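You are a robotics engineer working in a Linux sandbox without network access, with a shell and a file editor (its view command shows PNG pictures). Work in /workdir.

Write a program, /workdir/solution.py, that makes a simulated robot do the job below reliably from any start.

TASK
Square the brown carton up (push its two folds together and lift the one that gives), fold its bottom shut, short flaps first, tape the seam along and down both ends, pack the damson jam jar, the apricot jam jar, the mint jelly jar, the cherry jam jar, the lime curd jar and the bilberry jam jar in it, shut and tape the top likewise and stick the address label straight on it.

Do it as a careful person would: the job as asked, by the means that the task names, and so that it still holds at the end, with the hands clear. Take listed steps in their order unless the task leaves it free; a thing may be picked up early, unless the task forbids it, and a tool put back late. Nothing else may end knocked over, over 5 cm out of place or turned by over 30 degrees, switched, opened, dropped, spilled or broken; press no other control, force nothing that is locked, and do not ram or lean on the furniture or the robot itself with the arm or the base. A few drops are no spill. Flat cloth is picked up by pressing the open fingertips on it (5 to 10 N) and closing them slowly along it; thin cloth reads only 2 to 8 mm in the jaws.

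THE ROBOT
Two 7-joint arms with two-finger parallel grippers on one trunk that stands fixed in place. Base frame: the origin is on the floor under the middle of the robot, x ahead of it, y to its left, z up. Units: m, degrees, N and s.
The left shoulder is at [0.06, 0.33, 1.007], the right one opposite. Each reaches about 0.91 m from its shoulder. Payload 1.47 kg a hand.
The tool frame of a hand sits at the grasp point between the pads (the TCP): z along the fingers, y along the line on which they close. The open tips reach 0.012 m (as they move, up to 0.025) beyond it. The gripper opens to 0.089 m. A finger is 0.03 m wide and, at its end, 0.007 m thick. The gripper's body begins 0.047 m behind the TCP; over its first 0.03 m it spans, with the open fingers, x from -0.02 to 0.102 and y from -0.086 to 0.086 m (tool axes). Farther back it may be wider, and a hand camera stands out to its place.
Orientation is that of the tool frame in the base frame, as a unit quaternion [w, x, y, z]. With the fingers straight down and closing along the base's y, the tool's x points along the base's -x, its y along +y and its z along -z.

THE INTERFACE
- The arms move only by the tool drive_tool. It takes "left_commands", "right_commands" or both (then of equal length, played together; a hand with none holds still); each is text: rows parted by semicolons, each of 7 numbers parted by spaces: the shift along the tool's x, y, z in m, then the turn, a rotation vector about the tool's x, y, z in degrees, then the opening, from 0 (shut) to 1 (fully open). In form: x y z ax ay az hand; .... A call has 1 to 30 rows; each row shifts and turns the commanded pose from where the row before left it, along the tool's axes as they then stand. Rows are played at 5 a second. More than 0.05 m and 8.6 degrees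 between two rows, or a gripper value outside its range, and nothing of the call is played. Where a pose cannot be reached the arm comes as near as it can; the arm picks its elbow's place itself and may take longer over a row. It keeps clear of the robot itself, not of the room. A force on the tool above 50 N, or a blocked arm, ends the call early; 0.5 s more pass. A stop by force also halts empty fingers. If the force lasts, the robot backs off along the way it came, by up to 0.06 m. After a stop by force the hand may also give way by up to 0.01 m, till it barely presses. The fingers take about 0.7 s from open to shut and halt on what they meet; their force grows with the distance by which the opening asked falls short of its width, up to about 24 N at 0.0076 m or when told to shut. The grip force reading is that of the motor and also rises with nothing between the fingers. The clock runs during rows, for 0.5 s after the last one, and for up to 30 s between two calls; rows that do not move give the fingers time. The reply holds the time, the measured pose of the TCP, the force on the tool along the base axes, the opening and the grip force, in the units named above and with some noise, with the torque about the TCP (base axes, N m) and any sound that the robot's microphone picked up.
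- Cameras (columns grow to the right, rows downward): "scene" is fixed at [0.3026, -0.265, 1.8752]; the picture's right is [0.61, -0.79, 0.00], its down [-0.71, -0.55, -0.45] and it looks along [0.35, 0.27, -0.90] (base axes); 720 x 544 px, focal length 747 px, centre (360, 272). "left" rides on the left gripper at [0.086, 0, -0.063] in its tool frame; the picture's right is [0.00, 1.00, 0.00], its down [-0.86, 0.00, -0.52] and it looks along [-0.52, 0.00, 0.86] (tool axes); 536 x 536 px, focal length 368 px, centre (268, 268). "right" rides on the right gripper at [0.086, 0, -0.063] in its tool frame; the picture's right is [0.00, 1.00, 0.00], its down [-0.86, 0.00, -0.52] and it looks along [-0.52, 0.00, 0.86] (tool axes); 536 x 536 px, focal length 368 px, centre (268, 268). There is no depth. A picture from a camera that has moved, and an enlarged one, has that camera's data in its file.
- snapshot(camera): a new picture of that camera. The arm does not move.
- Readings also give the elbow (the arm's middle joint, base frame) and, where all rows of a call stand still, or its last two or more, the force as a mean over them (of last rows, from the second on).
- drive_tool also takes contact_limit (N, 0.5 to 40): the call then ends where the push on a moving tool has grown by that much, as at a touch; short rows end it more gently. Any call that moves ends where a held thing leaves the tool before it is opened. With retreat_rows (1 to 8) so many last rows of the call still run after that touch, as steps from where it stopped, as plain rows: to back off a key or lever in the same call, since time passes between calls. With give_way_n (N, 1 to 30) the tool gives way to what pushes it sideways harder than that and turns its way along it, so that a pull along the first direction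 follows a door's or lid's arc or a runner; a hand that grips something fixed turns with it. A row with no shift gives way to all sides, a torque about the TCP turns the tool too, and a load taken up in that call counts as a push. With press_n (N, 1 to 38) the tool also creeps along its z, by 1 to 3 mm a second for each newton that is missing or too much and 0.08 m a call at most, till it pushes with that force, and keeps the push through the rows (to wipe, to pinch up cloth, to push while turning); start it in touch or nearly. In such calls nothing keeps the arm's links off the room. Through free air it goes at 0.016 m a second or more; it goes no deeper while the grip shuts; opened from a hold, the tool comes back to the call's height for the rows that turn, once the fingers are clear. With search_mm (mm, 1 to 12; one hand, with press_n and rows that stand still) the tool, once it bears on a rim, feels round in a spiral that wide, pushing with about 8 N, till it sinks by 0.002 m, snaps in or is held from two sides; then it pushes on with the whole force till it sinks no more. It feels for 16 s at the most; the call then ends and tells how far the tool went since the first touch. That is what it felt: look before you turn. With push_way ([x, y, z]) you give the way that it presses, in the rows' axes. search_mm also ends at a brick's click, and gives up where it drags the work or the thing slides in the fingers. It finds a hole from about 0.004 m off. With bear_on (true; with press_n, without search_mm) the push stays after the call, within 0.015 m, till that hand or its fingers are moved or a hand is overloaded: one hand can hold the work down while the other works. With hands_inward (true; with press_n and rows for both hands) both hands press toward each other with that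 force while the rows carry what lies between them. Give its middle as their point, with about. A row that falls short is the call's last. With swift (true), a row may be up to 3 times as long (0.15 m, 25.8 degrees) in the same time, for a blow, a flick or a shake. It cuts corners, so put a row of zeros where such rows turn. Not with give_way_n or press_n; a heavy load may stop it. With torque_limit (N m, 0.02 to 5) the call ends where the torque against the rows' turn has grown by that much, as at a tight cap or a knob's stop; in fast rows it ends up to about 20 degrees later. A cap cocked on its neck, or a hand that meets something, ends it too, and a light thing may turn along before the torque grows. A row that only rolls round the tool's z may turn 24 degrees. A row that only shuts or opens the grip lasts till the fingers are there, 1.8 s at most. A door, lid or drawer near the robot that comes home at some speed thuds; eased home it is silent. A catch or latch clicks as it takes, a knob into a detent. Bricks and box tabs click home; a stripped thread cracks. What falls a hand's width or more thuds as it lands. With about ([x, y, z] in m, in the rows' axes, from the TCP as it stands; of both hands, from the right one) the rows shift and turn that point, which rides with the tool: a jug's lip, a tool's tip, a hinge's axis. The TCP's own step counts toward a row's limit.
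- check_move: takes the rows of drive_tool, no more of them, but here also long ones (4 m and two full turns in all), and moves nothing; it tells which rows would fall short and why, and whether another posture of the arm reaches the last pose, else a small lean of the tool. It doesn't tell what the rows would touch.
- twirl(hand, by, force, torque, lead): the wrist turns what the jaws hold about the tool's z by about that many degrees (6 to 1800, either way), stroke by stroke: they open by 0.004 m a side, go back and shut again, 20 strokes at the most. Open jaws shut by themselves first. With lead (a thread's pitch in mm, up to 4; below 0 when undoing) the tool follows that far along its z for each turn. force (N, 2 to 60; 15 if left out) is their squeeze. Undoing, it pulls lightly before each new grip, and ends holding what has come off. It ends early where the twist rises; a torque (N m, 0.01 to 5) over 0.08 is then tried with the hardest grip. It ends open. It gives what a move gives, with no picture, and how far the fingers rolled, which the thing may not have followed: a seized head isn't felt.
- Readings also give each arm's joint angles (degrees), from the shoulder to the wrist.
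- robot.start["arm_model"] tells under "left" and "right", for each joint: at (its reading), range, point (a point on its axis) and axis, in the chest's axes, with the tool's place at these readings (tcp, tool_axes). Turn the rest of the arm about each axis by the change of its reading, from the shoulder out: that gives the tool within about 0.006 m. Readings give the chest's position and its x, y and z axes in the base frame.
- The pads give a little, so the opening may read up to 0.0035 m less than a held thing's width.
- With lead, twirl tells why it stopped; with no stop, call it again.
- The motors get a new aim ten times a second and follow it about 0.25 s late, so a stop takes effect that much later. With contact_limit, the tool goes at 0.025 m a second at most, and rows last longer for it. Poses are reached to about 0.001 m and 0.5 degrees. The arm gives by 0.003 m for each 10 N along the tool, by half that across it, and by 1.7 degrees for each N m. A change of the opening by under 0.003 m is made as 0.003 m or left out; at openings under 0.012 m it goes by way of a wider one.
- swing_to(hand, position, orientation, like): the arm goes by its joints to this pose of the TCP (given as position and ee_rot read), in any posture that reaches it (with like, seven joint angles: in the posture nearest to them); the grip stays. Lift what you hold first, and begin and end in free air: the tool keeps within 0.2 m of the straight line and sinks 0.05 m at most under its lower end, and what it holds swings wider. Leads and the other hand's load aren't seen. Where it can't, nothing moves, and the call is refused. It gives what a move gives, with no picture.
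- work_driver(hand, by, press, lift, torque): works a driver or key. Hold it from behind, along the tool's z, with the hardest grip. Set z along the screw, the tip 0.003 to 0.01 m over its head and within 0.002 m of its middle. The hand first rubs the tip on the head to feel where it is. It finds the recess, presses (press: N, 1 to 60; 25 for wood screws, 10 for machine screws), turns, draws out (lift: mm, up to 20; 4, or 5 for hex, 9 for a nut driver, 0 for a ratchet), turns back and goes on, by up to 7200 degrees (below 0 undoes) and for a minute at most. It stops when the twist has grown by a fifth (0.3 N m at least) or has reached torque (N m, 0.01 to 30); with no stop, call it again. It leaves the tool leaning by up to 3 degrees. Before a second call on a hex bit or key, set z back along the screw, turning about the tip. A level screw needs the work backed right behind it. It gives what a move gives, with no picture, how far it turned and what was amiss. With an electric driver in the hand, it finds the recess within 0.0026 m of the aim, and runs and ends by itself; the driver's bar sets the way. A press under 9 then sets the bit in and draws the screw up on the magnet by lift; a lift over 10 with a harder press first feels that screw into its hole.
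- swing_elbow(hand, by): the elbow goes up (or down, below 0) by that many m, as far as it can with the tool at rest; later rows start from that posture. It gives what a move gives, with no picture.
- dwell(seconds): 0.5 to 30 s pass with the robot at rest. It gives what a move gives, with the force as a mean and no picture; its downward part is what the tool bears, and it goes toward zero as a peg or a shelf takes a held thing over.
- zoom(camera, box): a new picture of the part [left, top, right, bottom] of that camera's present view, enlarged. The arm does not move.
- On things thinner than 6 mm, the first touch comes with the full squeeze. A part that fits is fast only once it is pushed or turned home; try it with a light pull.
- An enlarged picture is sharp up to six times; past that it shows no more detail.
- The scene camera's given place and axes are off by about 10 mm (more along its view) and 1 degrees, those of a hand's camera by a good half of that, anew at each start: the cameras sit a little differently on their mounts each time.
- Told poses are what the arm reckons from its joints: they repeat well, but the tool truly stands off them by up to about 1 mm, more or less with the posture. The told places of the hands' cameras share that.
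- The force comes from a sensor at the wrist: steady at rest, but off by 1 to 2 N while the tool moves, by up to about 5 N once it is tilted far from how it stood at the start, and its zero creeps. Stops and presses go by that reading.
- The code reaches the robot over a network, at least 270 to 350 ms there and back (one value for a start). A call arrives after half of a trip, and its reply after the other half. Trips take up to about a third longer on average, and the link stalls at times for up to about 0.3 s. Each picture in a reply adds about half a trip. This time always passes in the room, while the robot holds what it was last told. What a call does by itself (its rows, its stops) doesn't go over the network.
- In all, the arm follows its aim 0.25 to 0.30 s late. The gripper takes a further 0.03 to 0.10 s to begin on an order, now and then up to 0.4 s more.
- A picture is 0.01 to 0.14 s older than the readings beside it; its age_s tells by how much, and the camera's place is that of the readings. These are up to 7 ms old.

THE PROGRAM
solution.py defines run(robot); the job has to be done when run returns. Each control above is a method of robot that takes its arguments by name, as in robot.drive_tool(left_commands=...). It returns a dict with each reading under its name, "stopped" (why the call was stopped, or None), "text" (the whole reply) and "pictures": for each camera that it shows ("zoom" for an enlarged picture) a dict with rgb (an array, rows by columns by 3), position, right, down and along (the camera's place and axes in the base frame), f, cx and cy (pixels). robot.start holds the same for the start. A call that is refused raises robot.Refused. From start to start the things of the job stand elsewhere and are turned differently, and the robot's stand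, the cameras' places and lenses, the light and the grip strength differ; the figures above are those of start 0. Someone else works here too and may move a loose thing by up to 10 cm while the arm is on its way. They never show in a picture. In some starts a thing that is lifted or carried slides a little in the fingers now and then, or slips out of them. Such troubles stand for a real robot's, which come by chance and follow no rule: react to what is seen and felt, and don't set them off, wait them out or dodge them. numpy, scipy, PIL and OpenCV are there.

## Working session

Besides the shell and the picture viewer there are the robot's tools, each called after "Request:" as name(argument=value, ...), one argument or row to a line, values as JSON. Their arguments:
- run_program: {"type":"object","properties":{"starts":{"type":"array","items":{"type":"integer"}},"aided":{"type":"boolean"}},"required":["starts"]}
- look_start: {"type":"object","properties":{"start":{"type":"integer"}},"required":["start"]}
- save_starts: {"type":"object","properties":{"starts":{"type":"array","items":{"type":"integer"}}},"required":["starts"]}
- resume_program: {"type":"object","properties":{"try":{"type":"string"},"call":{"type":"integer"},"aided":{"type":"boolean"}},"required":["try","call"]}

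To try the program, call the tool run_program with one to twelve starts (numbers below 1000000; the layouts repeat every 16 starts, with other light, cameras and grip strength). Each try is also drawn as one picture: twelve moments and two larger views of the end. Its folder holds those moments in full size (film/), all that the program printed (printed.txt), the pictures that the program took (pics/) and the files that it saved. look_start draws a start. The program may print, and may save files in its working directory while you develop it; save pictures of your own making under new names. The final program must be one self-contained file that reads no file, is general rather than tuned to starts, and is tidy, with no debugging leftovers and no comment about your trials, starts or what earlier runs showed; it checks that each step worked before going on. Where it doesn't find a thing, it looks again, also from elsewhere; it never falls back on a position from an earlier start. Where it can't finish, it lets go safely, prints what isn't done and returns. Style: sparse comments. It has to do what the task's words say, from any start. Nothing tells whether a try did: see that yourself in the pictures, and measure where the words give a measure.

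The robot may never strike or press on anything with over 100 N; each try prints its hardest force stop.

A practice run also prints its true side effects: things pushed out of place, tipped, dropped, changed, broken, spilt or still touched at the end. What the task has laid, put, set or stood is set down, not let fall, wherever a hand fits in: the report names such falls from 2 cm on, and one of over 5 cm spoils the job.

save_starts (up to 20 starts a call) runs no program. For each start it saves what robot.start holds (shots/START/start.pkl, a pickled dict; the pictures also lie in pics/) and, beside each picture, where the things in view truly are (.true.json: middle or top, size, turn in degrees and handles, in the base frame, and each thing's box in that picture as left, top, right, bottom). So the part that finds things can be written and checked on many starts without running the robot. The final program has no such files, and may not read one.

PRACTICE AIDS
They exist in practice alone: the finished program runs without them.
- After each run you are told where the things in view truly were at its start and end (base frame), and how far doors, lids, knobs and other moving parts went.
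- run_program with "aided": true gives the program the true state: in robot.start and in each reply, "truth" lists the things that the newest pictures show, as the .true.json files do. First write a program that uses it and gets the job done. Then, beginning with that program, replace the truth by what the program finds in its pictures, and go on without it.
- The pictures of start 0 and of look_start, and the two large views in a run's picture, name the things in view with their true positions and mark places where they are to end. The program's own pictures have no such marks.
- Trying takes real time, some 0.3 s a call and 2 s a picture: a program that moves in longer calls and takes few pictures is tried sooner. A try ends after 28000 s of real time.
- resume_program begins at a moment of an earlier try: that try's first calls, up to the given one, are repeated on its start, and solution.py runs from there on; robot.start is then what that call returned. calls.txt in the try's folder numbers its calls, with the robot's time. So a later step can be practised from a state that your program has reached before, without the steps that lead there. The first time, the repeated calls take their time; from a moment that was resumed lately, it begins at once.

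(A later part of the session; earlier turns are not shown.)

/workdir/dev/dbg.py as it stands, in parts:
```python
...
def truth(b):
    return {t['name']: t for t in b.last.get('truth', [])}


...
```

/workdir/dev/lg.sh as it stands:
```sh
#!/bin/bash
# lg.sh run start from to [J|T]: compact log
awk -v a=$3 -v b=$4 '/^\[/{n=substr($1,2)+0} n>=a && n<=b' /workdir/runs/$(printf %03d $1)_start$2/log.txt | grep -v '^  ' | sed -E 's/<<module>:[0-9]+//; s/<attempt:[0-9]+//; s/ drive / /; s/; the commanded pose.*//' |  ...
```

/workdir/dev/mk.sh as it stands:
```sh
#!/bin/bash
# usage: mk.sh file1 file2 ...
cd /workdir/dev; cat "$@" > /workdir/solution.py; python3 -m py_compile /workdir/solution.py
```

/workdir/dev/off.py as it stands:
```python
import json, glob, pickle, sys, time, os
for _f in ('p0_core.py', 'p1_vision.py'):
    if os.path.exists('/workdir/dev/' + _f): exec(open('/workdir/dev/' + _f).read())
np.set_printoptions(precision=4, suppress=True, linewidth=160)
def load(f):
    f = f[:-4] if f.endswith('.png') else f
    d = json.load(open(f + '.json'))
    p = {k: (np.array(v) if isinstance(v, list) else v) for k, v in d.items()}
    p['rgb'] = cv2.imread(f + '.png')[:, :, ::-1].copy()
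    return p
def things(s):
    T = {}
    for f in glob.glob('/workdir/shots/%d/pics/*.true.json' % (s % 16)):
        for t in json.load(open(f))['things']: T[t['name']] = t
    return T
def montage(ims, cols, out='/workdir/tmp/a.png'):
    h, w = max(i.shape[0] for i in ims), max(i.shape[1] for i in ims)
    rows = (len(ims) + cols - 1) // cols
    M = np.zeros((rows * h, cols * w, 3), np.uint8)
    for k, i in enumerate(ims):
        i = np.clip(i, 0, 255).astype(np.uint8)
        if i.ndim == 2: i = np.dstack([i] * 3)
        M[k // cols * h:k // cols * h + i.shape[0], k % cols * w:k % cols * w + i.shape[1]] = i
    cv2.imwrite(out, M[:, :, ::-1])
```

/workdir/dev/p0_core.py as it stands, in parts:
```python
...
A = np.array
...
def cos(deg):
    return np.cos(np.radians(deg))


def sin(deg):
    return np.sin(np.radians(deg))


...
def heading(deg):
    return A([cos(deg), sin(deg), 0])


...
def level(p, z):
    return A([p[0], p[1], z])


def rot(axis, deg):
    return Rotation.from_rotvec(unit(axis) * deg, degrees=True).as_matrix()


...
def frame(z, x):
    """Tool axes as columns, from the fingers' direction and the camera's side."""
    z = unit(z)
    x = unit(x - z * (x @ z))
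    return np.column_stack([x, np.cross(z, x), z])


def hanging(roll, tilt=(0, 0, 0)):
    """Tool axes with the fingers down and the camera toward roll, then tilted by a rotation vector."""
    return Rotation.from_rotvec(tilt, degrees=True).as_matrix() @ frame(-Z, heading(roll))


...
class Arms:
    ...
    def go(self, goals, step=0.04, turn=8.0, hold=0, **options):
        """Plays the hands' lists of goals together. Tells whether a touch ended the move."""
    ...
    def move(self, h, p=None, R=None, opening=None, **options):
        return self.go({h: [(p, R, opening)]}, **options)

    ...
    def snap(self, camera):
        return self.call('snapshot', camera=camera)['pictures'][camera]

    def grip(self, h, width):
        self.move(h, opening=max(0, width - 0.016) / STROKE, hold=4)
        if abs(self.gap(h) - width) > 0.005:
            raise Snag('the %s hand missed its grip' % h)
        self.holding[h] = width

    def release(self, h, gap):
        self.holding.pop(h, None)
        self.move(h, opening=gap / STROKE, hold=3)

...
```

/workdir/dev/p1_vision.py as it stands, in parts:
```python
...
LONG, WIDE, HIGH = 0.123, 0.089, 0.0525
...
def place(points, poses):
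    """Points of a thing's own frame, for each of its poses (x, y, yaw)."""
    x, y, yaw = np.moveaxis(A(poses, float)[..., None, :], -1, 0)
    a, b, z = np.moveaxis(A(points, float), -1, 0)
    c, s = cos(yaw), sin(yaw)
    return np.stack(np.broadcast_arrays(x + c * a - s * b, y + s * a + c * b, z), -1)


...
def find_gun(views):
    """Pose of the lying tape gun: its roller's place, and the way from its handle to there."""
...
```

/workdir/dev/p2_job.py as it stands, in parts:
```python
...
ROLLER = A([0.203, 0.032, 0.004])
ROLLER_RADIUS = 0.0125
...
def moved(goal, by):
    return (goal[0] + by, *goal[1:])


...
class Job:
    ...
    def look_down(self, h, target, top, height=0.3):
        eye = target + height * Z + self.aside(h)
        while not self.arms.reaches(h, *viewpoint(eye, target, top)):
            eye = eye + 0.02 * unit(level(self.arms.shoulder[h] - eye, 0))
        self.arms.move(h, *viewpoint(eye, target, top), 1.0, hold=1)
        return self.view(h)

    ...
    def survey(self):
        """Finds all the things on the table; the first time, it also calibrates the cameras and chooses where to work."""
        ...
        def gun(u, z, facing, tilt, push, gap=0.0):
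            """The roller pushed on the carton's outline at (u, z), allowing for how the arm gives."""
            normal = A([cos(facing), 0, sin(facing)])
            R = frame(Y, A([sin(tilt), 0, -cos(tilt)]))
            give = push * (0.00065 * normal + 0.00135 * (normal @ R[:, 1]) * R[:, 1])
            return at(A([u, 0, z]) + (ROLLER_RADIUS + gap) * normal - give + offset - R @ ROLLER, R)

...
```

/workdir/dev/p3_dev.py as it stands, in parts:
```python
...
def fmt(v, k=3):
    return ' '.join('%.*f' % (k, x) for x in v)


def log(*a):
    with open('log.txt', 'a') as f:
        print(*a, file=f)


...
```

Request:
resume_program(
  try="044_start54",
  call=149,
)

```text
start 54: the program ran to its end; ended at 400 s after 11 calls; force stops 0; side effects: jam carton back bottom is still touched; parcel gun is still touched; picture: runs/046_start54/film.png
truly, at the start (base frame, m): brown carton middle [0.581, 0.021, 0.742], turned -62.0 degrees; damson jam jar middle [0.511, 0.301, 0.772], turned -16.0 degrees; brown carton inside top [0.541, 0.0, 0.828], turned -62.0 degrees; apricot jam jar middle [0.502, 0.209, 0.772], turned -145.0 degrees; mint jelly jar middle [0.692, 0.221, 0.772], turned 93.0 degrees; cherry jam jar middle [0.497, -0.3, 0.772], turned -4.0 degrees; lime curd jar middle [0.66, -0.29, 0.772], turned 46.0 degrees; bilberry jam jar middle [0.76, -0.3, 0.772], turned 103.0 degrees; address label middle [0.65, 0.34, 0.816], turned -78.0 degrees; brown carton back bottom flap middle [0.577, -0.173, 0.752], turned to 0.0 degrees (shut 90.0, open 0.0); red tape gun middle [0.628, -0.435, 0.769], turned 0.0 degrees; brown carton back wall middle [0.66, -0.13, 0.752], turned to 178.0 degrees (shut 90.0, open 0.0); brown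 carton back top flap middle [0.743, -0.086, 0.752], turned to 0.0 degrees (shut 90.0, open 0.0); brown carton left bottom flap middle [0.485, 0.01, 0.749], turned to 0.0 degrees (shut 90.0, open 0.0); brown carton left wall middle [0.564, 0.052, 0.749], turned to 2.0 degrees (shut 90.0, open 0.0); brown carton front bottom flap middle [0.498, -0.023, 0.742], turned to 0.0 degrees (shut 90.0, open 0.0)
truly, at the end (base frame, m): brown carton middle [0.557, -0.069, 0.876], turned -11.0 degrees; damson jam jar middle [0.511, 0.301, 0.772], turned -16.0 degrees; brown carton inside top [0.574, 0.016, 0.921], turned -11.0 degrees; apricot jam jar middle [0.458, 0.392, 0.772], turned -91.0 degrees; mint jelly jar middle [0.692, 0.221, 0.772], turned 93.0 degrees; cherry jam jar middle [0.494, -0.324, 0.772], turned -8.0 degrees; lime curd jar middle [0.565, -0.563, 0.772], turned 18.0 degrees; bilberry jam jar middle [0.67, -0.575, 0.772], turned 119.0 degrees; address label middle [0.65, 0.34, 0.816], turned -78.0 degrees; brown carton back bottom flap middle [0.578, 0.06, 0.927], turned to 90.3 degrees (shut 90.0, open 0.0); brown carton front bottom flap middle [0.566, -0.026, 0.927], turned to 90.2 degrees (shut 90.0, open 0.0); brown carton right bottom flap middle [0.649, 0.0, 0.923], turned to 90.0 degrees (shut 90.0, open 0.0); red tape gun middle [0.422, 0.048, 1.023], turned -9.0 degrees; brown carton left bottom flap middle [0.495, 0.034, 0.923], turned to 90.0 degrees (shut 90.0, open 0.0); brown carton back wall middle [0.586, 0.102, 0.876], turned to 88.3 degrees (shut 90.0, open 0.0); brown carton right wall middle [0.691, -0.007, 0.876], turned to 91.7 degrees (shut 90.0, open 0.0)
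truly, parts that move: brown carton back bottom flap turns from 90 (shut) to 0 (open) degrees: 0 at the start, 0 to 90.3 on the way, 90.3 at the end; brown carton back wall turns from 90 (shut) to 0 (open) degrees: 178 at the start, 88.3 to 178 on the way, 88.3 at the end; brown carton back top flap turns from 90 (shut) to 0 (open) degrees: 0 at the start, 0 to 0 on the way, 0 at the end; brown carton left bottom flap turns from 90 (shut) to 0 (open) degrees: 0 at the start, 0 to 90 on the way, 90 at the end; brown carton left wall turns from 90 (shut) to 0 (open) degrees: 2 at the start, 2 to 2 on the way, 2 at the end; brown carton front bottom flap turns from 90 (shut) to 0 (open) degrees: 0 at the start, 0 to 90.2 on the way, 90.2 at the end; brown carton right bottom flap turns from 90 (shut) to 0 (open) degrees: 90 at the start, 90 to 90 on the way, 90 at the end; brown carton right wall turns from 90 (shut) to 0 (open) degrees: 91.7 at the start, 91.7 to 91.7 on the way, 91.7 at the end
roller [-0.13388694  0.00067194  0.00312011]
offset [0.001 0.    0.003]
0 66 0.002 [] -0.1 -1.0 -3.7
-0.012 60 0.003 [] 0.6 -1.3 -3.8
-0.012 50 0.003 [] 0.1 -0.9 -3.5
-0.012 45 0.003 [] 0.3 -1.3 -3.6
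-0.012 40 0.003 [] 0.2 -0.6 -3.5
-0.012 36 0.003 [] 0.3 -1.0 -3.3
-0.012 33 0.003 [] -3.1 -0.9 -2.1
-0.012 30 0.003 [] -6.0 -2.2 1.2
-0.012 27 0.003 [] -8.0 -1.5 2.4
-0.012 24 0.003 [] -9.9 -1.0 4.6
-0.012 20 0.003 [] -11.0 -0.2 10.3
```

```bash
cd /workdir; for r in 042_start22 043_start32 043_start34 043_start35 044_start49 044_start53 044_start55 044_start56 044_start54; do echo -n "$r: "; python3 - $r <<'E'
import sys,re
L=[l for l in open('/workdir/runs/%s/log.txt'%sys.argv[1]) if re.search(r'drive (roll|tape):',l) and '| R' in l]
out=[]
for l in L[:32]:
    m=re.search(r'\| R (\S+) (\S+) (\S+) F\((\S+) (\S+) (\S+)\)',l); h=re.search('heard: (.*)',l)
    out.append('%s/%s[%s]%s'%(m[1][2:],m[3][-3:],m[4],''.join(w[0].upper() for w in h[1].split(', ')) if h else ''))
    if h and 'snap' in h[1]: break
print(' '.join(out[-9:]))
E
done
```

```text
042_start22: 313/072[-0.1]RR 255/026[0.6]R 257/029[-2.5] 258/029[-2.8] 259/029[-3.7]R 259/012[-5.0]R 260/986[-4.0]R 311/045[-0.1] 360/073[-1.6]S
043_start32: 294/029[1.8] 297/029[0.3] 298/028[-2.4]R 298/028[-2.2] 299/028[-2.8] 300/011[-2.2]R 301/986[-2.5]R 353/045[1.1] 402/075[-2.6]S
043_start34: 446/122[-1.9]RRR 312/073[-1.8]RR 254/027[-2.0]R 256/028[-5.4] 257/028[-5.8] 257/012[-6.0]R 257/987[-6.0]R 310/044[-2.0] 359/072[-4.0]S
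043_start35: 609/147[0.9]RR 444/125[-0.1]RRR 309/074[0.1]RR 250/028[-1.2]R 252/030[-4.0]R 252/013[-3.8]R 253/987[-4.3]R 306/046[0.0] 355/075[-3.2]S
044_start49: 447/124[0.1]RRR 312/073[-0.7]RR 254/027[-1.3]R 257/028[-4.1]R 257/028[-4.6] 257/012[-4.8]R 257/987[-4.6]R 310/045[-0.4] 359/074[-3.5]S
044_start53: 309/073[-0.1]RRR 251/028[0.3]R 255/029[0.0] 256/029[-2.9] 257/029[-4.8]R 257/012[-4.2]R 257/987[-4.4]R 309/045[-0.1] 358/073[-2.5]S
044_start55: 449/124[-0.5]RRR 315/073[-0.6]RR 257/027[-0.8]R 259/028[-4.3]R 260/029[-5.6] 260/012[-5.2]R 260/987[-5.9]R 312/044[-1.0] 361/074[-4.3]S
044_start56: 320/072[1.3]RR 262/025[0.7]R 264/027[-2.8] 264/027[-2.7] 265/026[-3.4]R 266/010[-4.0]R 266/984[-4.9]R 318/043[0.5] 366/073[-2.8]S
044_start54: 262/011[-3.5] 263/986[-4.4]R 315/043[0.5] 364/073[-2.4] 387/084[-7.4] 799/128[0.5] 797/127[0.8] 800/128[0.6] 799/128[1.4]
```

```bash
cd /workdir; dev/lg.sh 44 54 155 195 | grep -v -E 'look_round|rest:' | cut -c1-150; ls runs/044_start54/pics/*.png | sed 's/.*\///' | tr '\n' ' '
```

```text
[155 t=399] travel:963<put:1007 | R 0.566 -0.451 0.863 F(0.5 -0.6 -4.0) o=21.8 heard: snap
[156 t=400] set_down:1000<put:1008 | R 0.566 -0.451 0.803 F(0.3 -0.6 -3.3) o=21.8 
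[157 t=403] set_down:1001<put:1008 | R 0.566 -0.451 0.773 F(0.4 -1.4 -2.4) o=21.8 TOUCH
[158 t=406] release:255<put:1009 | R 0.566 -0.452 0.771 F(0.2 -0.7 0.0) o=46.4 
[159 t=407] put:1010<let_go:1371 | R 0.567 -0.450 0.872 F(0.7 -0.6 0.1) o=46.4 
VISION find_gun [ 0.771 -0.482 -0.5  ]
VISION find_label [ 0.649  0.339 12.139  1.425]
[177 t=445] look_at_carton:836<find_carton:842 | L 0.490 0.264 1.077 F(0.2 0.3 1.3) o=88.9 | R 0.491 -0.221 1.077 F(0.3 -0.5 0.7) o=88.9 
[178 t=445] snaps look_at_carton:837<find_carton:842 left Bb=90 Bw=88 Fb=90 Lb=90 Lt=-0 Lw=92 Rb=90 in [0.653, -0.016, 0.921] yaw 1.0 tilt 90
[179 t=445] snaps look_at_carton:837<find_carton:842 right Bb=90 Bw=88 Fb=90 Lb=90 Lt=-0 Lw=92 Rb=90 in [0.653, -0.016, 0.921] yaw 1.0 tilt 90
[180 t=451] look_at_carton:836<find_carton:842 | L 0.572 0.224 1.077 F(0.4 0.4 0.5) o=88.9 | R 0.572 -0.260 1.077 F(0.1 -1.2 0.6) o=88.9 
[181 t=451] snaps look_at_carton:837<find_carton:842 left Bb=90 Bw=88 Fb=90 Lb=90 Lw=92 Rb=90 in [0.653, -0.016, 0.921] yaw 1.0 tilt 90
[182 t=451] snaps look_at_carton:837<find_carton:842 right Bb=90 Bw=88 Fb=90 Lb=90 Lw=92 Rb=90 in [0.653, -0.016, 0.921] yaw 1.0 tilt 90
CARTON folded 182 2 height 0.876 expected 0.568 0.021 -10.174 true 0.653 -0.016 1.000 err -3.7 0.7 1.4
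[184 t=460] look_down:830<take_gun:1228 | R 0.590 -0.476 0.987 F(0.3 -1.2 -0.1) o=88.9 
[185 t=460] snaps look_down:831<take_gun:1228 right Bb=90 Bw=88 Fb=90 Ft=0 Lb=90 in [0.653, -0.016, 0.921] yaw 1.0 tilt 90
VISION find_gun [ 0.772 -0.483 -0.5  ]
[186 t=463] take_gun:1236<tape:1246 | R 0.568 -0.450 0.817 F(0.7 -0.9 0.1) o=53.4 
[187 t=466] take_gun:1237<tape:1246 | R 0.568 -0.450 0.773 F(0.3 -0.4 0.2) o=53.8 
[188 t=468] grip:248<lift:991 | R 0.568 -0.451 0.773 F(0.6 -1.0 0.2) o=21.8 
[189 t=470] lift:993<take_gun:1239 | R 0.568 -0.450 0.843 F(0.2 -0.9 -3.8) o=21.8 
[190 t=472] take_gun:1240<tape:1246 | R 0.568 -0.450 1.053 F(0.6 -0.9 -3.9) o=21.8 
[191 t=476] tape:1251 | L 0.585 -0.017 1.057 F(0.1 0.8 1.0) o=88.9 
[192 t=480] tape:1252 | L 0.578 -0.019 0.957 F(-1.2 1.9 8.8) o=35.9 
[193 t=486] tape:1272 | L 0.578 -0.019 0.957 F(-1.3 1.9 9.1) o=35.9 | R 0.799 -0.014 1.128 F(0.5 -0.5 -3.3) o=21.8 right hand out of reach, approached
SNAG ('a hand did not reach its goal',) go 206
[194 t=489] let_go:1368 | L 0.577 -0.019 0.956 F(0.0 0.6 1.7) o=48.8 
[195 t=491] let_go:1369 | L 0.555 -0.020 1.062 F(0.3 0.7 1.1) o=48.8 
000_left.png 000_right.png 000_scene.png 006_left.png 007_right.png 009_left.png 010_right.png 013_left.png 014_right.png 017_left.png 018_right.png 025_right.png 039_right.png 054_right.png 068_left.png 084_left.png 085_right.png 088_left.png 089_right.png 091_left.png 092_right.png 095_left.png 096_right.png 114_left.png 115_right.png 127_left.png 128_right.png 139_left.png 140_right.png 151_left.png 152_right.png 157_right.png 201_left.png 202_right.png 204_left.png 205_right.png 208_left.png 209_right.png 211_left.png 212_right.png 217_left.png 218_right.png 221_left.png 222_right.png 225_right.png 247_left.png 248_right.png 250_left.png 251_right.png 253_left.png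 254_right.png 257_left.png 258_right.png 263_left.png 264_right.png 267_right.png 289_left.png 290_right.png 292_left.png 293_right.png 295_left.png 296_right.png 299_left.png 300_right.png 305_left.png 306_right.png 309_right.png 331_left.png 332_right.png 334_left.png 335_right.png 337_left.png 338_right.png 340_left.png 341_right.png 347_left.png 348_right.png 351_right.png 370_scene.png 
```

```bash
cd /workdir; python3 - <<'E'
exec(open('/workdir/dev/off.py').read())
ims=[]
for d,ns in (('044_start54',(217,218,221,222)),):
  for n in ns:
    f=glob.glob('/workdir/runs/%s/pics/%03d_*.png'%(d,n))[0]
    im=load(f)['rgb']; ims.append(im[40:480])
montage(ims,2)
E
```

```text
(no output)
```

View /workdir/tmp/a.png

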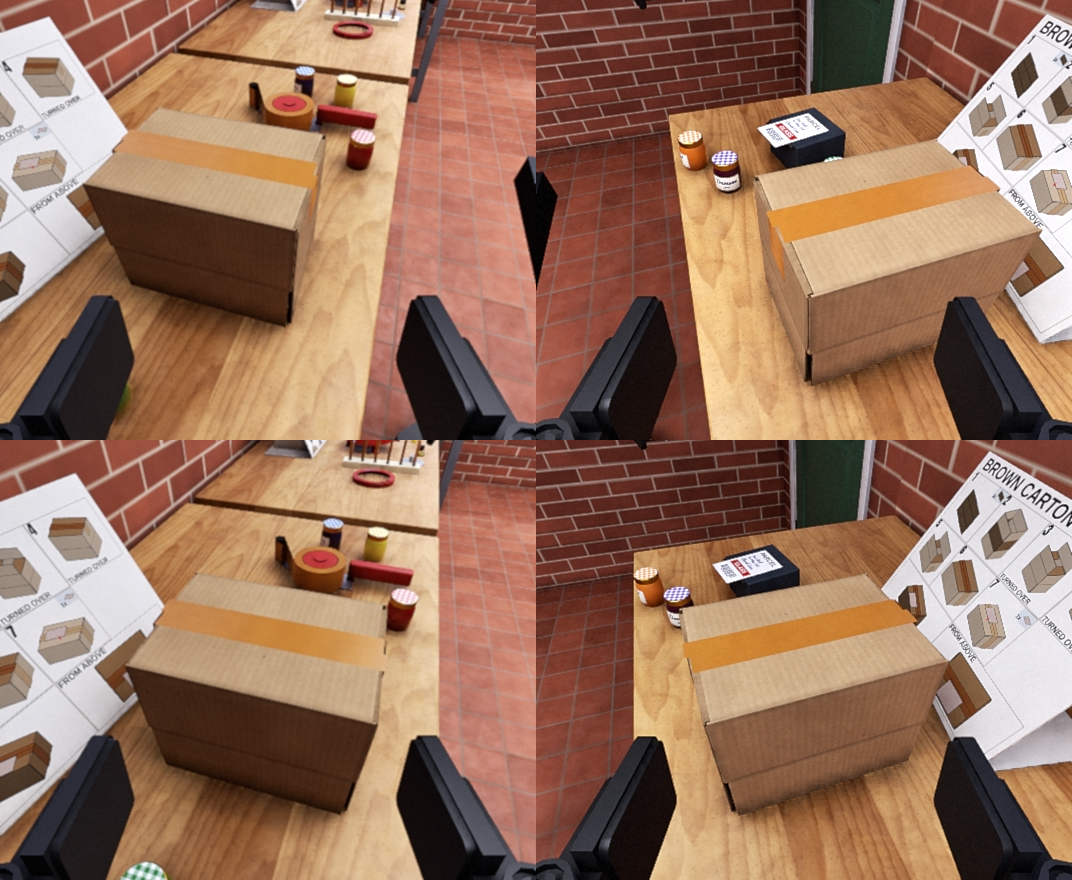

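```bash
cd /workdir/dev; sed -i 's/^WAY = .*/WAY = [(0, 45, 0), (0, 30, 0.003), (0.004, 30, 0.003), (0.008, 30, 0.003), (0.012, 30, 0.003), (0.016, 30, 0.003), (0.02, 30, 0.003), (0.024, 30, 0.003), (0.028, 30, 0.003), (0.034, 30, 0.003), (0.04, 30, 0.003), (0.05, 30, 0.003), (0.06, 30, 0.003), (0.08, 30, 0.003), (0.1, 30, 0.01)]/' x2.py; ./mk.sh p0_core.py p1_vision.py p2_job.py p3_dev.py x2.py
```

```text
(no output)
```

Request:
resume_program(
  try="044_start54",
  call=149,
)

```text
start 54: the program ran to its end; ended at 389 s after 2 calls; force stops 0; side effects: jam carton back bottom is still touched; parcel gun is still touched; picture: runs/047_start54/film.png
truly, at the start (base frame, m): brown carton middle [0.581, 0.021, 0.742], turned -62.0 degrees; damson jam jar middle [0.511, 0.301, 0.772], turned -16.0 degrees; brown carton inside top [0.541, 0.0, 0.828], turned -62.0 degrees; apricot jam jar middle [0.502, 0.209, 0.772], turned -145.0 degrees; mint jelly jar middle [0.692, 0.221, 0.772], turned 93.0 degrees; cherry jam jar middle [0.497, -0.3, 0.772], turned -4.0 degrees; lime curd jar middle [0.66, -0.29, 0.772], turned 46.0 degrees; bilberry jam jar middle [0.76, -0.3, 0.772], turned 103.0 degrees; address label middle [0.65, 0.34, 0.816], turned -78.0 degrees; brown carton back bottom flap middle [0.577, -0.173, 0.752], turned to 0.0 degrees (shut 90.0, open 0.0); red tape gun middle [0.628, -0.435, 0.769], turned 0.0 degrees; brown carton back wall middle [0.66, -0.13, 0.752], turned to 178.0 degrees (shut 90.0, open 0.0); brown carton back top flap middle [0.743, -0.086, 0.752], turned to 0.0 degrees (shut 90.0, open 0.0); brown carton left bottom flap middle [0.485, 0.01, 0.749], turned to 0.0 degrees (shut 90.0, open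 0.0); brown carton left wall middle [0.564, 0.052, 0.749], turned to 2.0 degrees (shut 90.0, open 0.0); brown carton front bottom flap middle [0.498, -0.023, 0.742], turned to 0.0 degrees (shut 90.0, open 0.0)
truly, at the end (base frame, m): brown carton middle [0.555, -0.07, 0.876], turned -11.0 degrees; damson jam jar middle [0.511, 0.301, 0.772], turned -16.0 degrees; brown carton inside top [0.572, 0.015, 0.921], turned -11.0 degrees; apricot jam jar middle [0.458, 0.392, 0.772], turned -91.0 degrees; mint jelly jar middle [0.692, 0.221, 0.772], turned 93.0 degrees; cherry jam jar middle [0.494, -0.324, 0.772], turned -8.0 degrees; lime curd jar middle [0.565, -0.563, 0.772], turned 18.0 degrees; bilberry jam jar middle [0.67, -0.575, 0.772], turned 119.0 degrees; address label middle [0.65, 0.34, 0.816], turned -78.0 degrees; brown carton back bottom flap middle [0.576, 0.059, 0.927], turned to 90.3 degrees (shut 90.0, open 0.0); brown carton front bottom flap middle [0.564, -0.027, 0.927], turned to 90.2 degrees (shut 90.0, open 0.0); brown carton right bottom flap middle [0.647, -0.001, 0.923], turned to 90.0 degrees (shut 90.0, open 0.0); red tape gun middle [0.404, 0.048, 1.025], turned -11.0 degrees; brown carton left bottom flap middle [0.493, 0.033, 0.923], turned to 90.0 degrees (shut 90.0, open 0.0); brown carton back wall middle [0.584, 0.102, 0.876], turned to 88.3 degrees (shut 90.0, open 0.0); brown carton right wall middle [0.689, -0.008, 0.876], turned to 91.7 degrees (shut 90.0, open 0.0)
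truly, parts that move: brown carton back bottom flap turns from 90 (shut) to 0 (open) degrees: 0 at the start, 0 to 90.3 on the way, 90.3 at the end; brown carton back wall turns from 90 (shut) to 0 (open) degrees: 178 at the start, 88.3 to 178 on the way, 88.3 at the end; brown carton back top flap turns from 90 (shut) to 0 (open) degrees: 0 at the start, 0 to 0 on the way, 0 at the end; brown carton left bottom flap turns from 90 (shut) to 0 (open) degrees: 0 at the start, 0 to 90 on the way, 90 at the end; brown carton left wall turns from 90 (shut) to 0 (open) degrees: 2 at the start, 2 to 2 on the way, 2 at the end; brown carton front bottom flap turns from 90 (shut) to 0 (open) degrees: 0 at the start, 0 to 90.2 on the way, 90.2 at the end; brown carton right bottom flap turns from 90 (shut) to 0 (open) degrees: 90 at the start, 90 to 90 on the way, 90 at the end; brown carton right wall turns from 90 (shut) to 0 (open) degrees: 91.7 at the start, 91.7 to 91.7 on the way, 91.7 at the end
roller [-0.13388694  0.00067194  0.00312011]
offset [0.001 0.    0.003]
0 45 0 [] 0.5 -0.6 -3.7
0 30 0.003 ['snap'] 0.2 -0.8 -3.6
```

```bash
cd /workdir; cat > dev/t9.py <<'E'
import re,pickle,sys
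for f in ('p0_core.py','p1_vision.py','p2_job.py'): exec(open('/workdir/dev/'+f).read())
np.set_printoptions(precision=1,suppress=True)
for r in '043_start32 043_start34 043_start35 044_start49 044_start53 044_start55 044_start56 044_start54'.split():
    d=pickle.load(open('/workdir/runs/%s/state_05.pkl'%r,'rb'))['job']; c=d['carton']; axes=rot(Z,c[2])
    L=[l for l in open('/workdir/runs/%s/log.txt'%r) if re.search(r'drive (roll|tape):',l) and '| R' in l]
    k=next(i for i,l in enumerate(L) if 'drive tape' in l and i>12 and 'drive roll' in L[i-1] and 'drive roll' in L[i-3] and '| L' in l and 'drive tape' in L[i+1])
    out=[]
    for l,t in zip(L[k-1:k+2],(68,45,28)):
        m=re.search(r'\| R (\S+) (\S+) (\S+) F\((\S+) (\S+) (\S+)\)',l); p=A([float(m[i]) for i in (1,2,3)]); F=A([float(m[i]) for i in (4,5,6)])
        R=axes@frame(Y,A([sin(t),0,-cos(t)]))
        out.append((1000*((p+R@ROLLER-level(c,d['height']))@axes-[-LONG-ROLLER_RADIUS,0,0]),F))
    print(r,*[o[0] for o in out],out[2][1]-out[1][1])
E
python3 dev/t9.py
```

```text
043_start32 [3.7 1.  4.3] [1.4 0.4 2.8] [-2.9  1.1  4.7] [-3.7  0.3  2.6]
043_start34 [ 5.3 -0.2  5.3] [ 4.3 -0.8  1.8] [ 0.4 -0.3  1.7] [-2.   0.7 -0.8]
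043_start35 [ -0.7  23.2 -78.7] [ -3.1  17.7 -80.2] [-23.7  13.7 -68.3] [ 0.   0.1 -0.1]
044_start49 [ 1.7 -0.3  5.3] [0.3 0.3 2.8] [-3.5  0.   3.7] [-3.1  0.5  1.2]
044_start53 [ 3.5 -2.   5.3] [ 1.3 -3.5  2.8] [-3.  -2.6  2.7] [-2.4 -0.2  0.3]
044_start55 [3.7 0.2 5.3] [ 1.8 -0.4  1.8] [-2.1  0.2  3.7] [-3.3  0.8  2.1]
044_start56 [2.8 0.9 2.3] [0.2 0.8 0.8] [-4.8  0.1  2.7] [-3.3  0.7  1.8]
044_start54 [1.9 1.8 4.3] [-0.1 -0.8  0.8] [-4.5  1.   2.7] [-2.9  0.4  2.1]
```

```bash
cd /workdir/dev
cat > x3.py <<'E'


def tilt_now(job):
    job.arms.snap('scene'); t = job.arms.truth.get('red tape gun')
    return '%s/%.0f' % (t['tilt'], 1000 * t['centre'][2]) if t else '?'

def run(robot):
    job = Job(robot); arms = job.arms
    job.survey()
    for a, lean in TRIES:
        view = job.look_down('right', place([[-0.16, 0.032, 0.78]], job.gun)[0], heading(job.gun[2]))
        job.gun = find_gun([view])
        goal = place([[a, 0.032, 0.773]], job.gun)[0], rot(Z, job.gun[2]) @ rot(Y, -lean) @ hanging(0), 0.6
        arms.go({'right': [moved(goal, 0.12 * Z), goal]})
        arms.grip('right', 0.022)
        arms.move('right', goal[0] + 0.12 * Z, step=0.02, hold=5)
        s = tilt_now(job)
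        arms.move('right', hold=25)
        print(a, lean, 'grip', arms.last['right_grip_force'], s, tilt_now(job), fmt(arms.last['right_torque'], 2))
        arms.snap('right')
        arms.move('right', goal[0] + 0.002 * Z, step=0.02, hold=2)
        arms.release('right', 0.05)
        arms.move('right', goal[0] + 0.12 * Z)
TRIES = [(-0.203, 0), (-0.203, 0), (-0.196, 0), (-0.203, 20), (-0.203, -15), (-0.203, 0)]
E
./mk.sh p0_core.py p1_vision.py p2_job.py p3_dev.py x3.py
```

```text
(no output)
```

Request:
run_program(
  starts=[52,68,54,16],
  aided=true,
)

```text
start 52: the program ran to its end; ended at 181 s after 88 calls; force stops 0; side effects: none; picture: runs/048_start52/film.png
truly, at the start (base frame, m): brown carton middle [0.655, -0.015, 0.742], turned -90.0 degrees; damson jam jar middle [0.535, 0.164, 0.772], turned -124.0 degrees; brown carton inside top [0.61, -0.015, 0.828], turned -90.0 degrees; apricot jam jar middle [0.837, 0.034, 0.772], turned 15.0 degrees; mint jelly jar middle [0.839, -0.064, 0.772], turned 158.0 degrees; cherry jam jar middle [0.583, -0.373, 0.772], turned 162.0 degrees; lime curd jar middle [0.667, -0.371, 0.772], turned 56.0 degrees; bilberry jam jar middle [0.812, -0.361, 0.772], turned -153.0 degrees; address label middle [0.68, 0.285, 0.816], turned -90.0 degrees; brown carton left bottom flap middle [0.565, 0.02, 0.749], turned to 0.0 degrees (shut 90.0, open 0.0); brown carton front bottom flap middle [0.561, -0.015, 0.742], turned to 0.0 degrees (shut 90.0, open 0.0)
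truly, at the end (base frame, m): brown carton middle [0.655, -0.015, 0.742], turned -90.0 degrees; damson jam jar middle [0.535, 0.164, 0.772], turned -124.0 degrees; brown carton inside top [0.61, -0.015, 0.828], turned -90.0 degrees; apricot jam jar middle [0.837, 0.034, 0.772], turned 15.0 degrees; mint jelly jar middle [0.839, -0.064, 0.772], turned 158.0 degrees; cherry jam jar middle [0.583, -0.373, 0.772], turned 162.0 degrees; lime curd jar middle [0.667, -0.371, 0.772], turned 56.0 degrees; bilberry jam jar middle [0.812, -0.361, 0.772], turned -153.0 degrees; address label middle [0.68, 0.285, 0.816], turned -90.0 degrees; red tape gun middle [0.68, -0.475, 0.769], turned -1.0 degrees; brown carton back wall middle [0.655, -0.185, 0.752], turned to 178.0 degrees (shut 90.0, open 0.0); brown carton back bottom flap middle [0.561, -0.185, 0.752], turned to 0.0 degrees (shut 90.0, open 0.0); brown carton back top flap middle [0.749, -0.185, 0.752], turned to 0.0 degrees (shut 90.0, open 0.0)
truly, parts that move: brown carton left bottom flap turns from 90 (shut) to 0 (open) degrees: 0 at the start, 0 to 0 on the way, 0 at the end; brown carton front bottom flap turns from 90 (shut) to 0 (open) degrees: 0 at the start, 0 to 0 on the way, 0 at the end; brown carton right bottom flap turns from 90 (shut) to 0 (open) degrees: -0 at the start, -0 to -0 on the way, -0 at the end; brown carton back bottom flap turns from 90 (shut) to 0 (open) degrees: 0 at the start, 0 to 0 on the way, 0 at the end; brown carton back wall turns from 90 (shut) to 0 (open) degrees: 178 at the start, 178 to 178 on the way, 178 at the end; brown carton right wall turns from 90 (shut) to 0 (open) degrees: 2 at the start, 2 to 2 on the way, 2 at the end; brown carton left wall turns from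 90 (shut) to 0 (open) degrees: 2 at the start, 2 to 2 on the way, 2 at the end; brown carton back top flap turns from 90 (shut) to 0 (open) degrees: 0 at the start, 0 to 0 on the way, 0 at the end
-0.203 0 grip 24.7 0/887 0/887 -0.12 0.34 0.01
-0.203 0 grip 24.9 0/889 0/889 -0.09 0.40 0.01
-0.196 0 grip 24.5 0/889 0/889 -0.16 0.37 0.01
-0.203 20 grip 24.6 24/869 24/869 -0.10 0.48 0.01
-0.203 -15 grip 25.0 13/870 13/870 -0.18 0.39 0.01
-0.203 0 grip 25.1 0/889 0/889 -0.13 0.34 0.01

start 68: the program ran to its end; ended at 191 s after 89 calls; force stops 0; side effects: none; picture: runs/048_start68/film.png
truly, at the start (base frame, m): brown carton middle [0.655, -0.015, 0.742], turned -90.0 degrees; damson jam jar middle [0.535, 0.164, 0.772], turned -124.0 degrees; brown carton inside top [0.61, -0.015, 0.828], turned -90.0 degrees; apricot jam jar middle [0.837, 0.034, 0.772], turned 15.0 degrees; mint jelly jar middle [0.839, -0.064, 0.772], turned 158.0 degrees; cherry jam jar middle [0.583, -0.373, 0.772], turned 162.0 degrees; lime curd jar middle [0.667, -0.371, 0.772], turned 56.0 degrees; bilberry jam jar middle [0.812, -0.361, 0.772], turned -153.0 degrees; address label middle [0.68, 0.285, 0.816], turned -90.0 degrees; brown carton left bottom flap middle [0.565, 0.02, 0.749], turned to 0.0 degrees (shut 90.0, open 0.0); brown carton front bottom flap middle [0.561, -0.015, 0.742], turned to 0.0 degrees (shut 90.0, open 0.0); brown carton back bottom flap middle [0.561, -0.185, 0.752], turned to 0.0 degrees (shut 90.0, open 0.0); brown carton left wall middle [0.655, 0.02, 0.749], turned to 2.0 degrees (shut 90.0, open 0.0); label feeder middle [0.706, 0.285, 0.777], turned -90.0 degrees; brown carton back wall middle [0.655, -0.185, 0.752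], turned to 178.0 degrees (shut 90.0, open 0.0); brown carton left top flap middle [0.745, 0.02, 0.749], turned to 0.0 degrees (shut 90.0, open 0.0)
truly, at the end (base frame, m): brown carton middle [0.655, -0.015, 0.742], turned -90.0 degrees; damson jam jar middle [0.535, 0.164, 0.772], turned -124.0 degrees; brown carton inside top [0.61, -0.015, 0.828], turned -90.0 degrees; apricot jam jar middle [0.837, 0.034, 0.772], turned 15.0 degrees; mint jelly jar middle [0.839, -0.064, 0.772], turned 158.0 degrees; cherry jam jar middle [0.583, -0.373, 0.772], turned 162.0 degrees; lime curd jar middle [0.667, -0.371, 0.772], turned 56.0 degrees; bilberry jam jar middle [0.812, -0.361, 0.772], turned -153.0 degrees; address label middle [0.68, 0.285, 0.816], turned -90.0 degrees; red tape gun middle [0.677, -0.482, 0.769], turned -2.0 degrees; brown carton back wall middle [0.655, -0.185, 0.752], turned to 178.0 degrees (shut 90.0, open 0.0); brown carton back bottom flap middle [0.561, -0.185, 0.752], turned to 0.0 degrees (shut 90.0, open 0.0); brown carton back top flap middle [0.749, -0.185, 0.752], turned to 0.0 degrees (shut 90.0, open 0.0)
truly, parts that move: brown carton left bottom flap turns from 90 (shut) to 0 (open) degrees: 0 at the start, 0 to 0 on the way, 0 at the end; brown carton front bottom flap turns from 90 (shut) to 0 (open) degrees: 0 at the start, 0 to 0 on the way, 0 at the end; brown carton back bottom flap turns from 90 (shut) to 0 (open) degrees: 0 at the start, 0 to 0 on the way, 0 at the end; brown carton left wall turns from 90 (shut) to 0 (open) degrees: 2 at the start, 2 to 2 on the way, 2 at the end; brown carton back wall turns from 90 (shut) to 0 (open) degrees: 178 at the start, 178 to 178 on the way, 178 at the end; brown carton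 left top flap turns from 90 (shut) to 0 (open) degrees: 0 at the start, 0 to 0 on the way, 0 at the end; brown carton back top flap turns from 90 (shut) to 0 (open) degrees: 0 at the start, 0 to 0 on the way, 0 at the end; brown carton right bottom flap turns from 90 (shut) to 0 (open) degrees: -0 at the start, -0 to -0 on the way, -0 at the end
-0.203 0 grip 24.6 0/889 0/889 -0.06 0.35 0.00
-0.203 0 grip 24.5 0/888 1/888 -0.12 0.35 0.00
-0.196 0 grip 24.7 0/888 0/888 -0.09 0.23 0.00
-0.203 20 grip 24.9 23/869 23/869 -0.20 0.36 -0.03
-0.203 -15 grip 24.8 14/868 14/868 0.00 0.38 -0.03
-0.203 0 grip 25.6 0/888 0/888 -0.15 0.28 -0.01

start 54: the program ran to its end; ended at 185 s after 89 calls; force stops 0; side effects: none; picture: runs/048_start54/film.png
truly, at the start (base frame, m): brown carton middle [0.581, 0.021, 0.742], turned -62.0 degrees; damson jam jar middle [0.511, 0.301, 0.772], turned -16.0 degrees; brown carton inside top [0.541, 0.0, 0.828], turned -62.0 degrees; apricot jam jar middle [0.502, 0.209, 0.772], turned -145.0 degrees; mint jelly jar middle [0.692, 0.221, 0.772], turned 93.0 degrees; cherry jam jar middle [0.497, -0.3, 0.772], turned -4.0 degrees; lime curd jar middle [0.66, -0.29, 0.772], turned 46.0 degrees; bilberry jam jar middle [0.76, -0.3, 0.772], turned 103.0 degrees; address label middle [0.65, 0.34, 0.816], turned -78.0 degrees; brown carton back bottom flap middle [0.577, -0.173, 0.752], turned to 0.0 degrees (shut 90.0, open 0.0); red tape gun middle [0.628, -0.435, 0.769], turned 0.0 degrees; brown carton back wall middle [0.66, -0.13, 0.752], turned to 178.0 degrees (shut 90.0, open 0.0); brown carton back top flap middle [0.743, -0.086, 0.752], turned to 0.0 degrees (shut 90.0, open 0.0); brown carton left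 bottom flap middle [0.485, 0.01, 0.749], turned to 0.0 degrees (shut 90.0, open 0.0); brown carton left wall middle [0.564, 0.052, 0.749], turned to 2.0 degrees (shut 90.0, open 0.0); brown carton front bottom flap middle [0.498, -0.023, 0.742], turned to 0.0 degrees (shut 90.0, open 0.0)
truly, at the end (base frame, m): brown carton middle [0.581, 0.021, 0.742], turned -62.0 degrees; damson jam jar middle [0.511, 0.301, 0.772], turned -16.0 degrees; brown carton inside top [0.541, 0.0, 0.828], turned -62.0 degrees; apricot jam jar middle [0.502, 0.209, 0.772], turned -145.0 degrees; mint jelly jar middle [0.692, 0.221, 0.772], turned 93.0 degrees; cherry jam jar middle [0.497, -0.3, 0.772], turned -4.0 degrees; lime curd jar middle [0.66, -0.29, 0.772], turned 46.0 degrees; bilberry jam jar middle [0.76, -0.3, 0.772], turned 103.0 degrees; address label middle [0.65, 0.34, 0.816], turned -78.0 degrees; red tape gun middle [0.637, -0.419, 0.769], turned -2.0 degrees; brown carton right bottom flap middle [0.596, -0.202, 0.745], turned to -0.0 degrees (shut 90.0, open 0.0); brown carton back bottom flap middle [0.577, -0.173, 0.752], turned to 0.0 degrees (shut 90.0, open 0.0); brown carton back wall middle [0.66, -0.13, 0.752], turned to 178.0 degrees (shut 90.0, open 0.0); brown carton back top flap middle [0.743, -0.086, 0.752], turned to 0.0 degrees (shut 90.0, open 0.0); label feeder middle [0.675, 0.346, 0.777], turned -78.0 degrees; brown carton front bottom flap middle [0.498, -0.023, 0.742], turned to 0.0 degrees (shut 90.0, open 0.0)
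truly, parts that move: brown carton back bottom flap turns from 90 (shut) to 0 (open) degrees: 0 at the start, 0 to 0 on the way, 0 at the end; brown carton back wall turns from 90 (shut) to 0 (open) degrees: 178 at the start, 178 to 178 on the way, 178 at the end; brown carton back top flap turns from 90 (shut) to 0 (open) degrees: 0 at the start, 0 to 0 on the way, 0 at the end; brown carton left bottom flap turns from 90 (shut) to 0 (open) degrees: 0 at the start, 0 to 0 on the way, 0 at the end; brown carton left wall turns from 90 (shut) to 0 (open) degrees: 2 at the start, 2 to 2 on the way, 2 at the end; brown carton front bottom flap turns from 90 (shut) to 0 (open) degrees: 0 at the start, 0 to 0 on the way, 0 at the end; brown carton right bottom flap turns from 90 (shut) to 0 (open) degrees: -0 at the start, -0 to -0 on the way, -0 at the end; brown carton left top flap turns from 90 (shut) to 0 (open) degrees: 0 at the start, 0 to 0 on the way, 0 at the end
-0.203 0 grip 23.3 0/888 0/888 -0.06 0.46 0.00
-0.203 0 grip 23.7 0/889 0/889 0.02 0.40 0.00
-0.196 0 grip 24.0 0/889 0/888 -0.05 0.40 0.00
-0.203 20 grip 23.8 22/870 22/870 0.00 0.42 0.03
-0.203 -15 grip 24.2 30/838 30/838 -0.13 -0.08 -0.05
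-0.203 0 grip 24.0 0/888 0/888 0.02 0.43 0.00

start 16: the program ran to its end; ended at 179 s after 88 calls; force stops 0; side effects: none; picture: runs/048_start16/film.png
truly, at the start (base frame, m): brown carton middle [0.658, 0.088, 0.742], turned -103.0 degrees; damson jam jar middle [0.541, 0.4, 0.772], turned -57.0 degrees; brown carton inside top [0.614, 0.098, 0.828], turned -103.0 degrees; apricot jam jar middle [0.628, 0.28, 0.772], turned 77.0 degrees; mint jelly jar middle [0.796, 0.273, 0.772], turned -26.0 degrees; cherry jam jar middle [0.567, -0.23, 0.772], turned -108.0 degrees; lime curd jar middle [0.673, -0.253, 0.772], turned -77.0 degrees; bilberry jam jar middle [0.878, -0.228, 0.772], turned 134.0 degrees; address label middle [0.658, 0.421, 0.816], turned -83.0 degrees; brown carton left bottom flap middle [0.578, 0.142, 0.749], turned to 0.0 degrees (shut 90.0, open 0.0); brown carton front bottom flap middle [0.566, 0.108, 0.742], turned to 0.0 degrees (shut 90.0, open 0.0); brown carton left wall middle [0.666, 0.122, 0.749], turned to 2.0 degrees (shut 90.0, open 0.0); brown carton back bottom flap middle [0.529, -0.057, 0.752], turned to 0.0 degrees (shut 90.0, open 0.0); label feeder middle [0.684, 0.424, 0.777], turned -83.0 degrees; brown carton right bottom flap middle [0.525, -0.092, 0.745], turned to -0.0 degrees (shut 90.0, open 0.0)
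truly, at the end (base frame, m): damson jam jar middle [0.541, 0.4, 0.772], turned -57.0 degrees; brown carton inside top [0.614, 0.098, 0.828], turned -103.0 degrees; apricot jam jar middle [0.628, 0.28, 0.772], turned 77.0 degrees; mint jelly jar middle [0.796, 0.273, 0.772], turned -26.0 degrees; cherry jam jar middle [0.567, -0.23, 0.772], turned -108.0 degrees; lime curd jar middle [0.673, -0.253, 0.772], turned -77.0 degrees; bilberry jam jar middle [0.878, -0.228, 0.772], turned 134.0 degrees; address label middle [0.658, 0.421, 0.816], turned -83.0 degrees; red tape gun middle [0.677, -0.371, 0.769], turned 4.0 degrees; brown carton back top flap middle [0.712, -0.099, 0.752], turned to 0.0 degrees (shut 90.0, open 0.0); brown carton back wall middle [0.621, -0.078, 0.752], turned to 178.0 degrees (shut 90.0, open 0.0); brown carton back bottom flap middle [0.529, -0.057, 0.752], turned to 0.0 degrees (shut 90.0, open 0.0); label feeder middle [0.684, 0.424, 0.777], turned -83.0 degrees; brown carton left bottom flap middle [0.578, 0.142, 0.749], turned to 0.0 degrees (shut 90.0, open 0.0)
truly, parts that move: brown carton left bottom flap turns from 90 (shut) to 0 (open) degrees: 0 at the start, 0 to 0 on the way, 0 at the end; brown carton front bottom flap turns from 90 (shut) to 0 (open) degrees: 0 at the start, 0 to 0 on the way, 0 at the end; brown carton left wall turns from 90 (shut) to 0 (open) degrees: 2 at the start, 2 to 2 on the way, 2 at the end; brown carton back bottom flap turns from 90 (shut) to 0 (open) degrees: 0 at the start, 0 to 0 on the way, 0 at the end; brown carton right bottom flap turns from 90 (shut) to 0 (open) degrees: -0 at the start, -0 to -0 on the way, -0 at the end; brown carton back wall turns from 90 (shut) to 0 (open)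 degrees: 178 at the start, 178 to 178 on the way, 178 at the end; brown carton right top flap turns from 90 (shut) to 0 (open) degrees: -0 at the start, -0 to -0 on the way, -0 at the end; brown carton back top flap turns from 90 (shut) to 0 (open) degrees: 0 at the start, 0 to 0 on the way, 0 at the end
-0.203 0 grip 28.3 0/889 0/889 -0.12 0.36 0.00
-0.203 0 grip 28.1 0/889 0/889 -0.10 0.35 0.00
-0.196 0 grip 28.0 0/888 0/888 -0.14 0.32 0.00
-0.203 20 grip 27.0 22/870 22/870 -0.16 0.42 0.00
-0.203 -15 grip 28.3 14/870 14/869 -0.11 0.37 -0.01
-0.203 0 grip 27.1 0/889 0/889 -0.13 0.40 0.00
```

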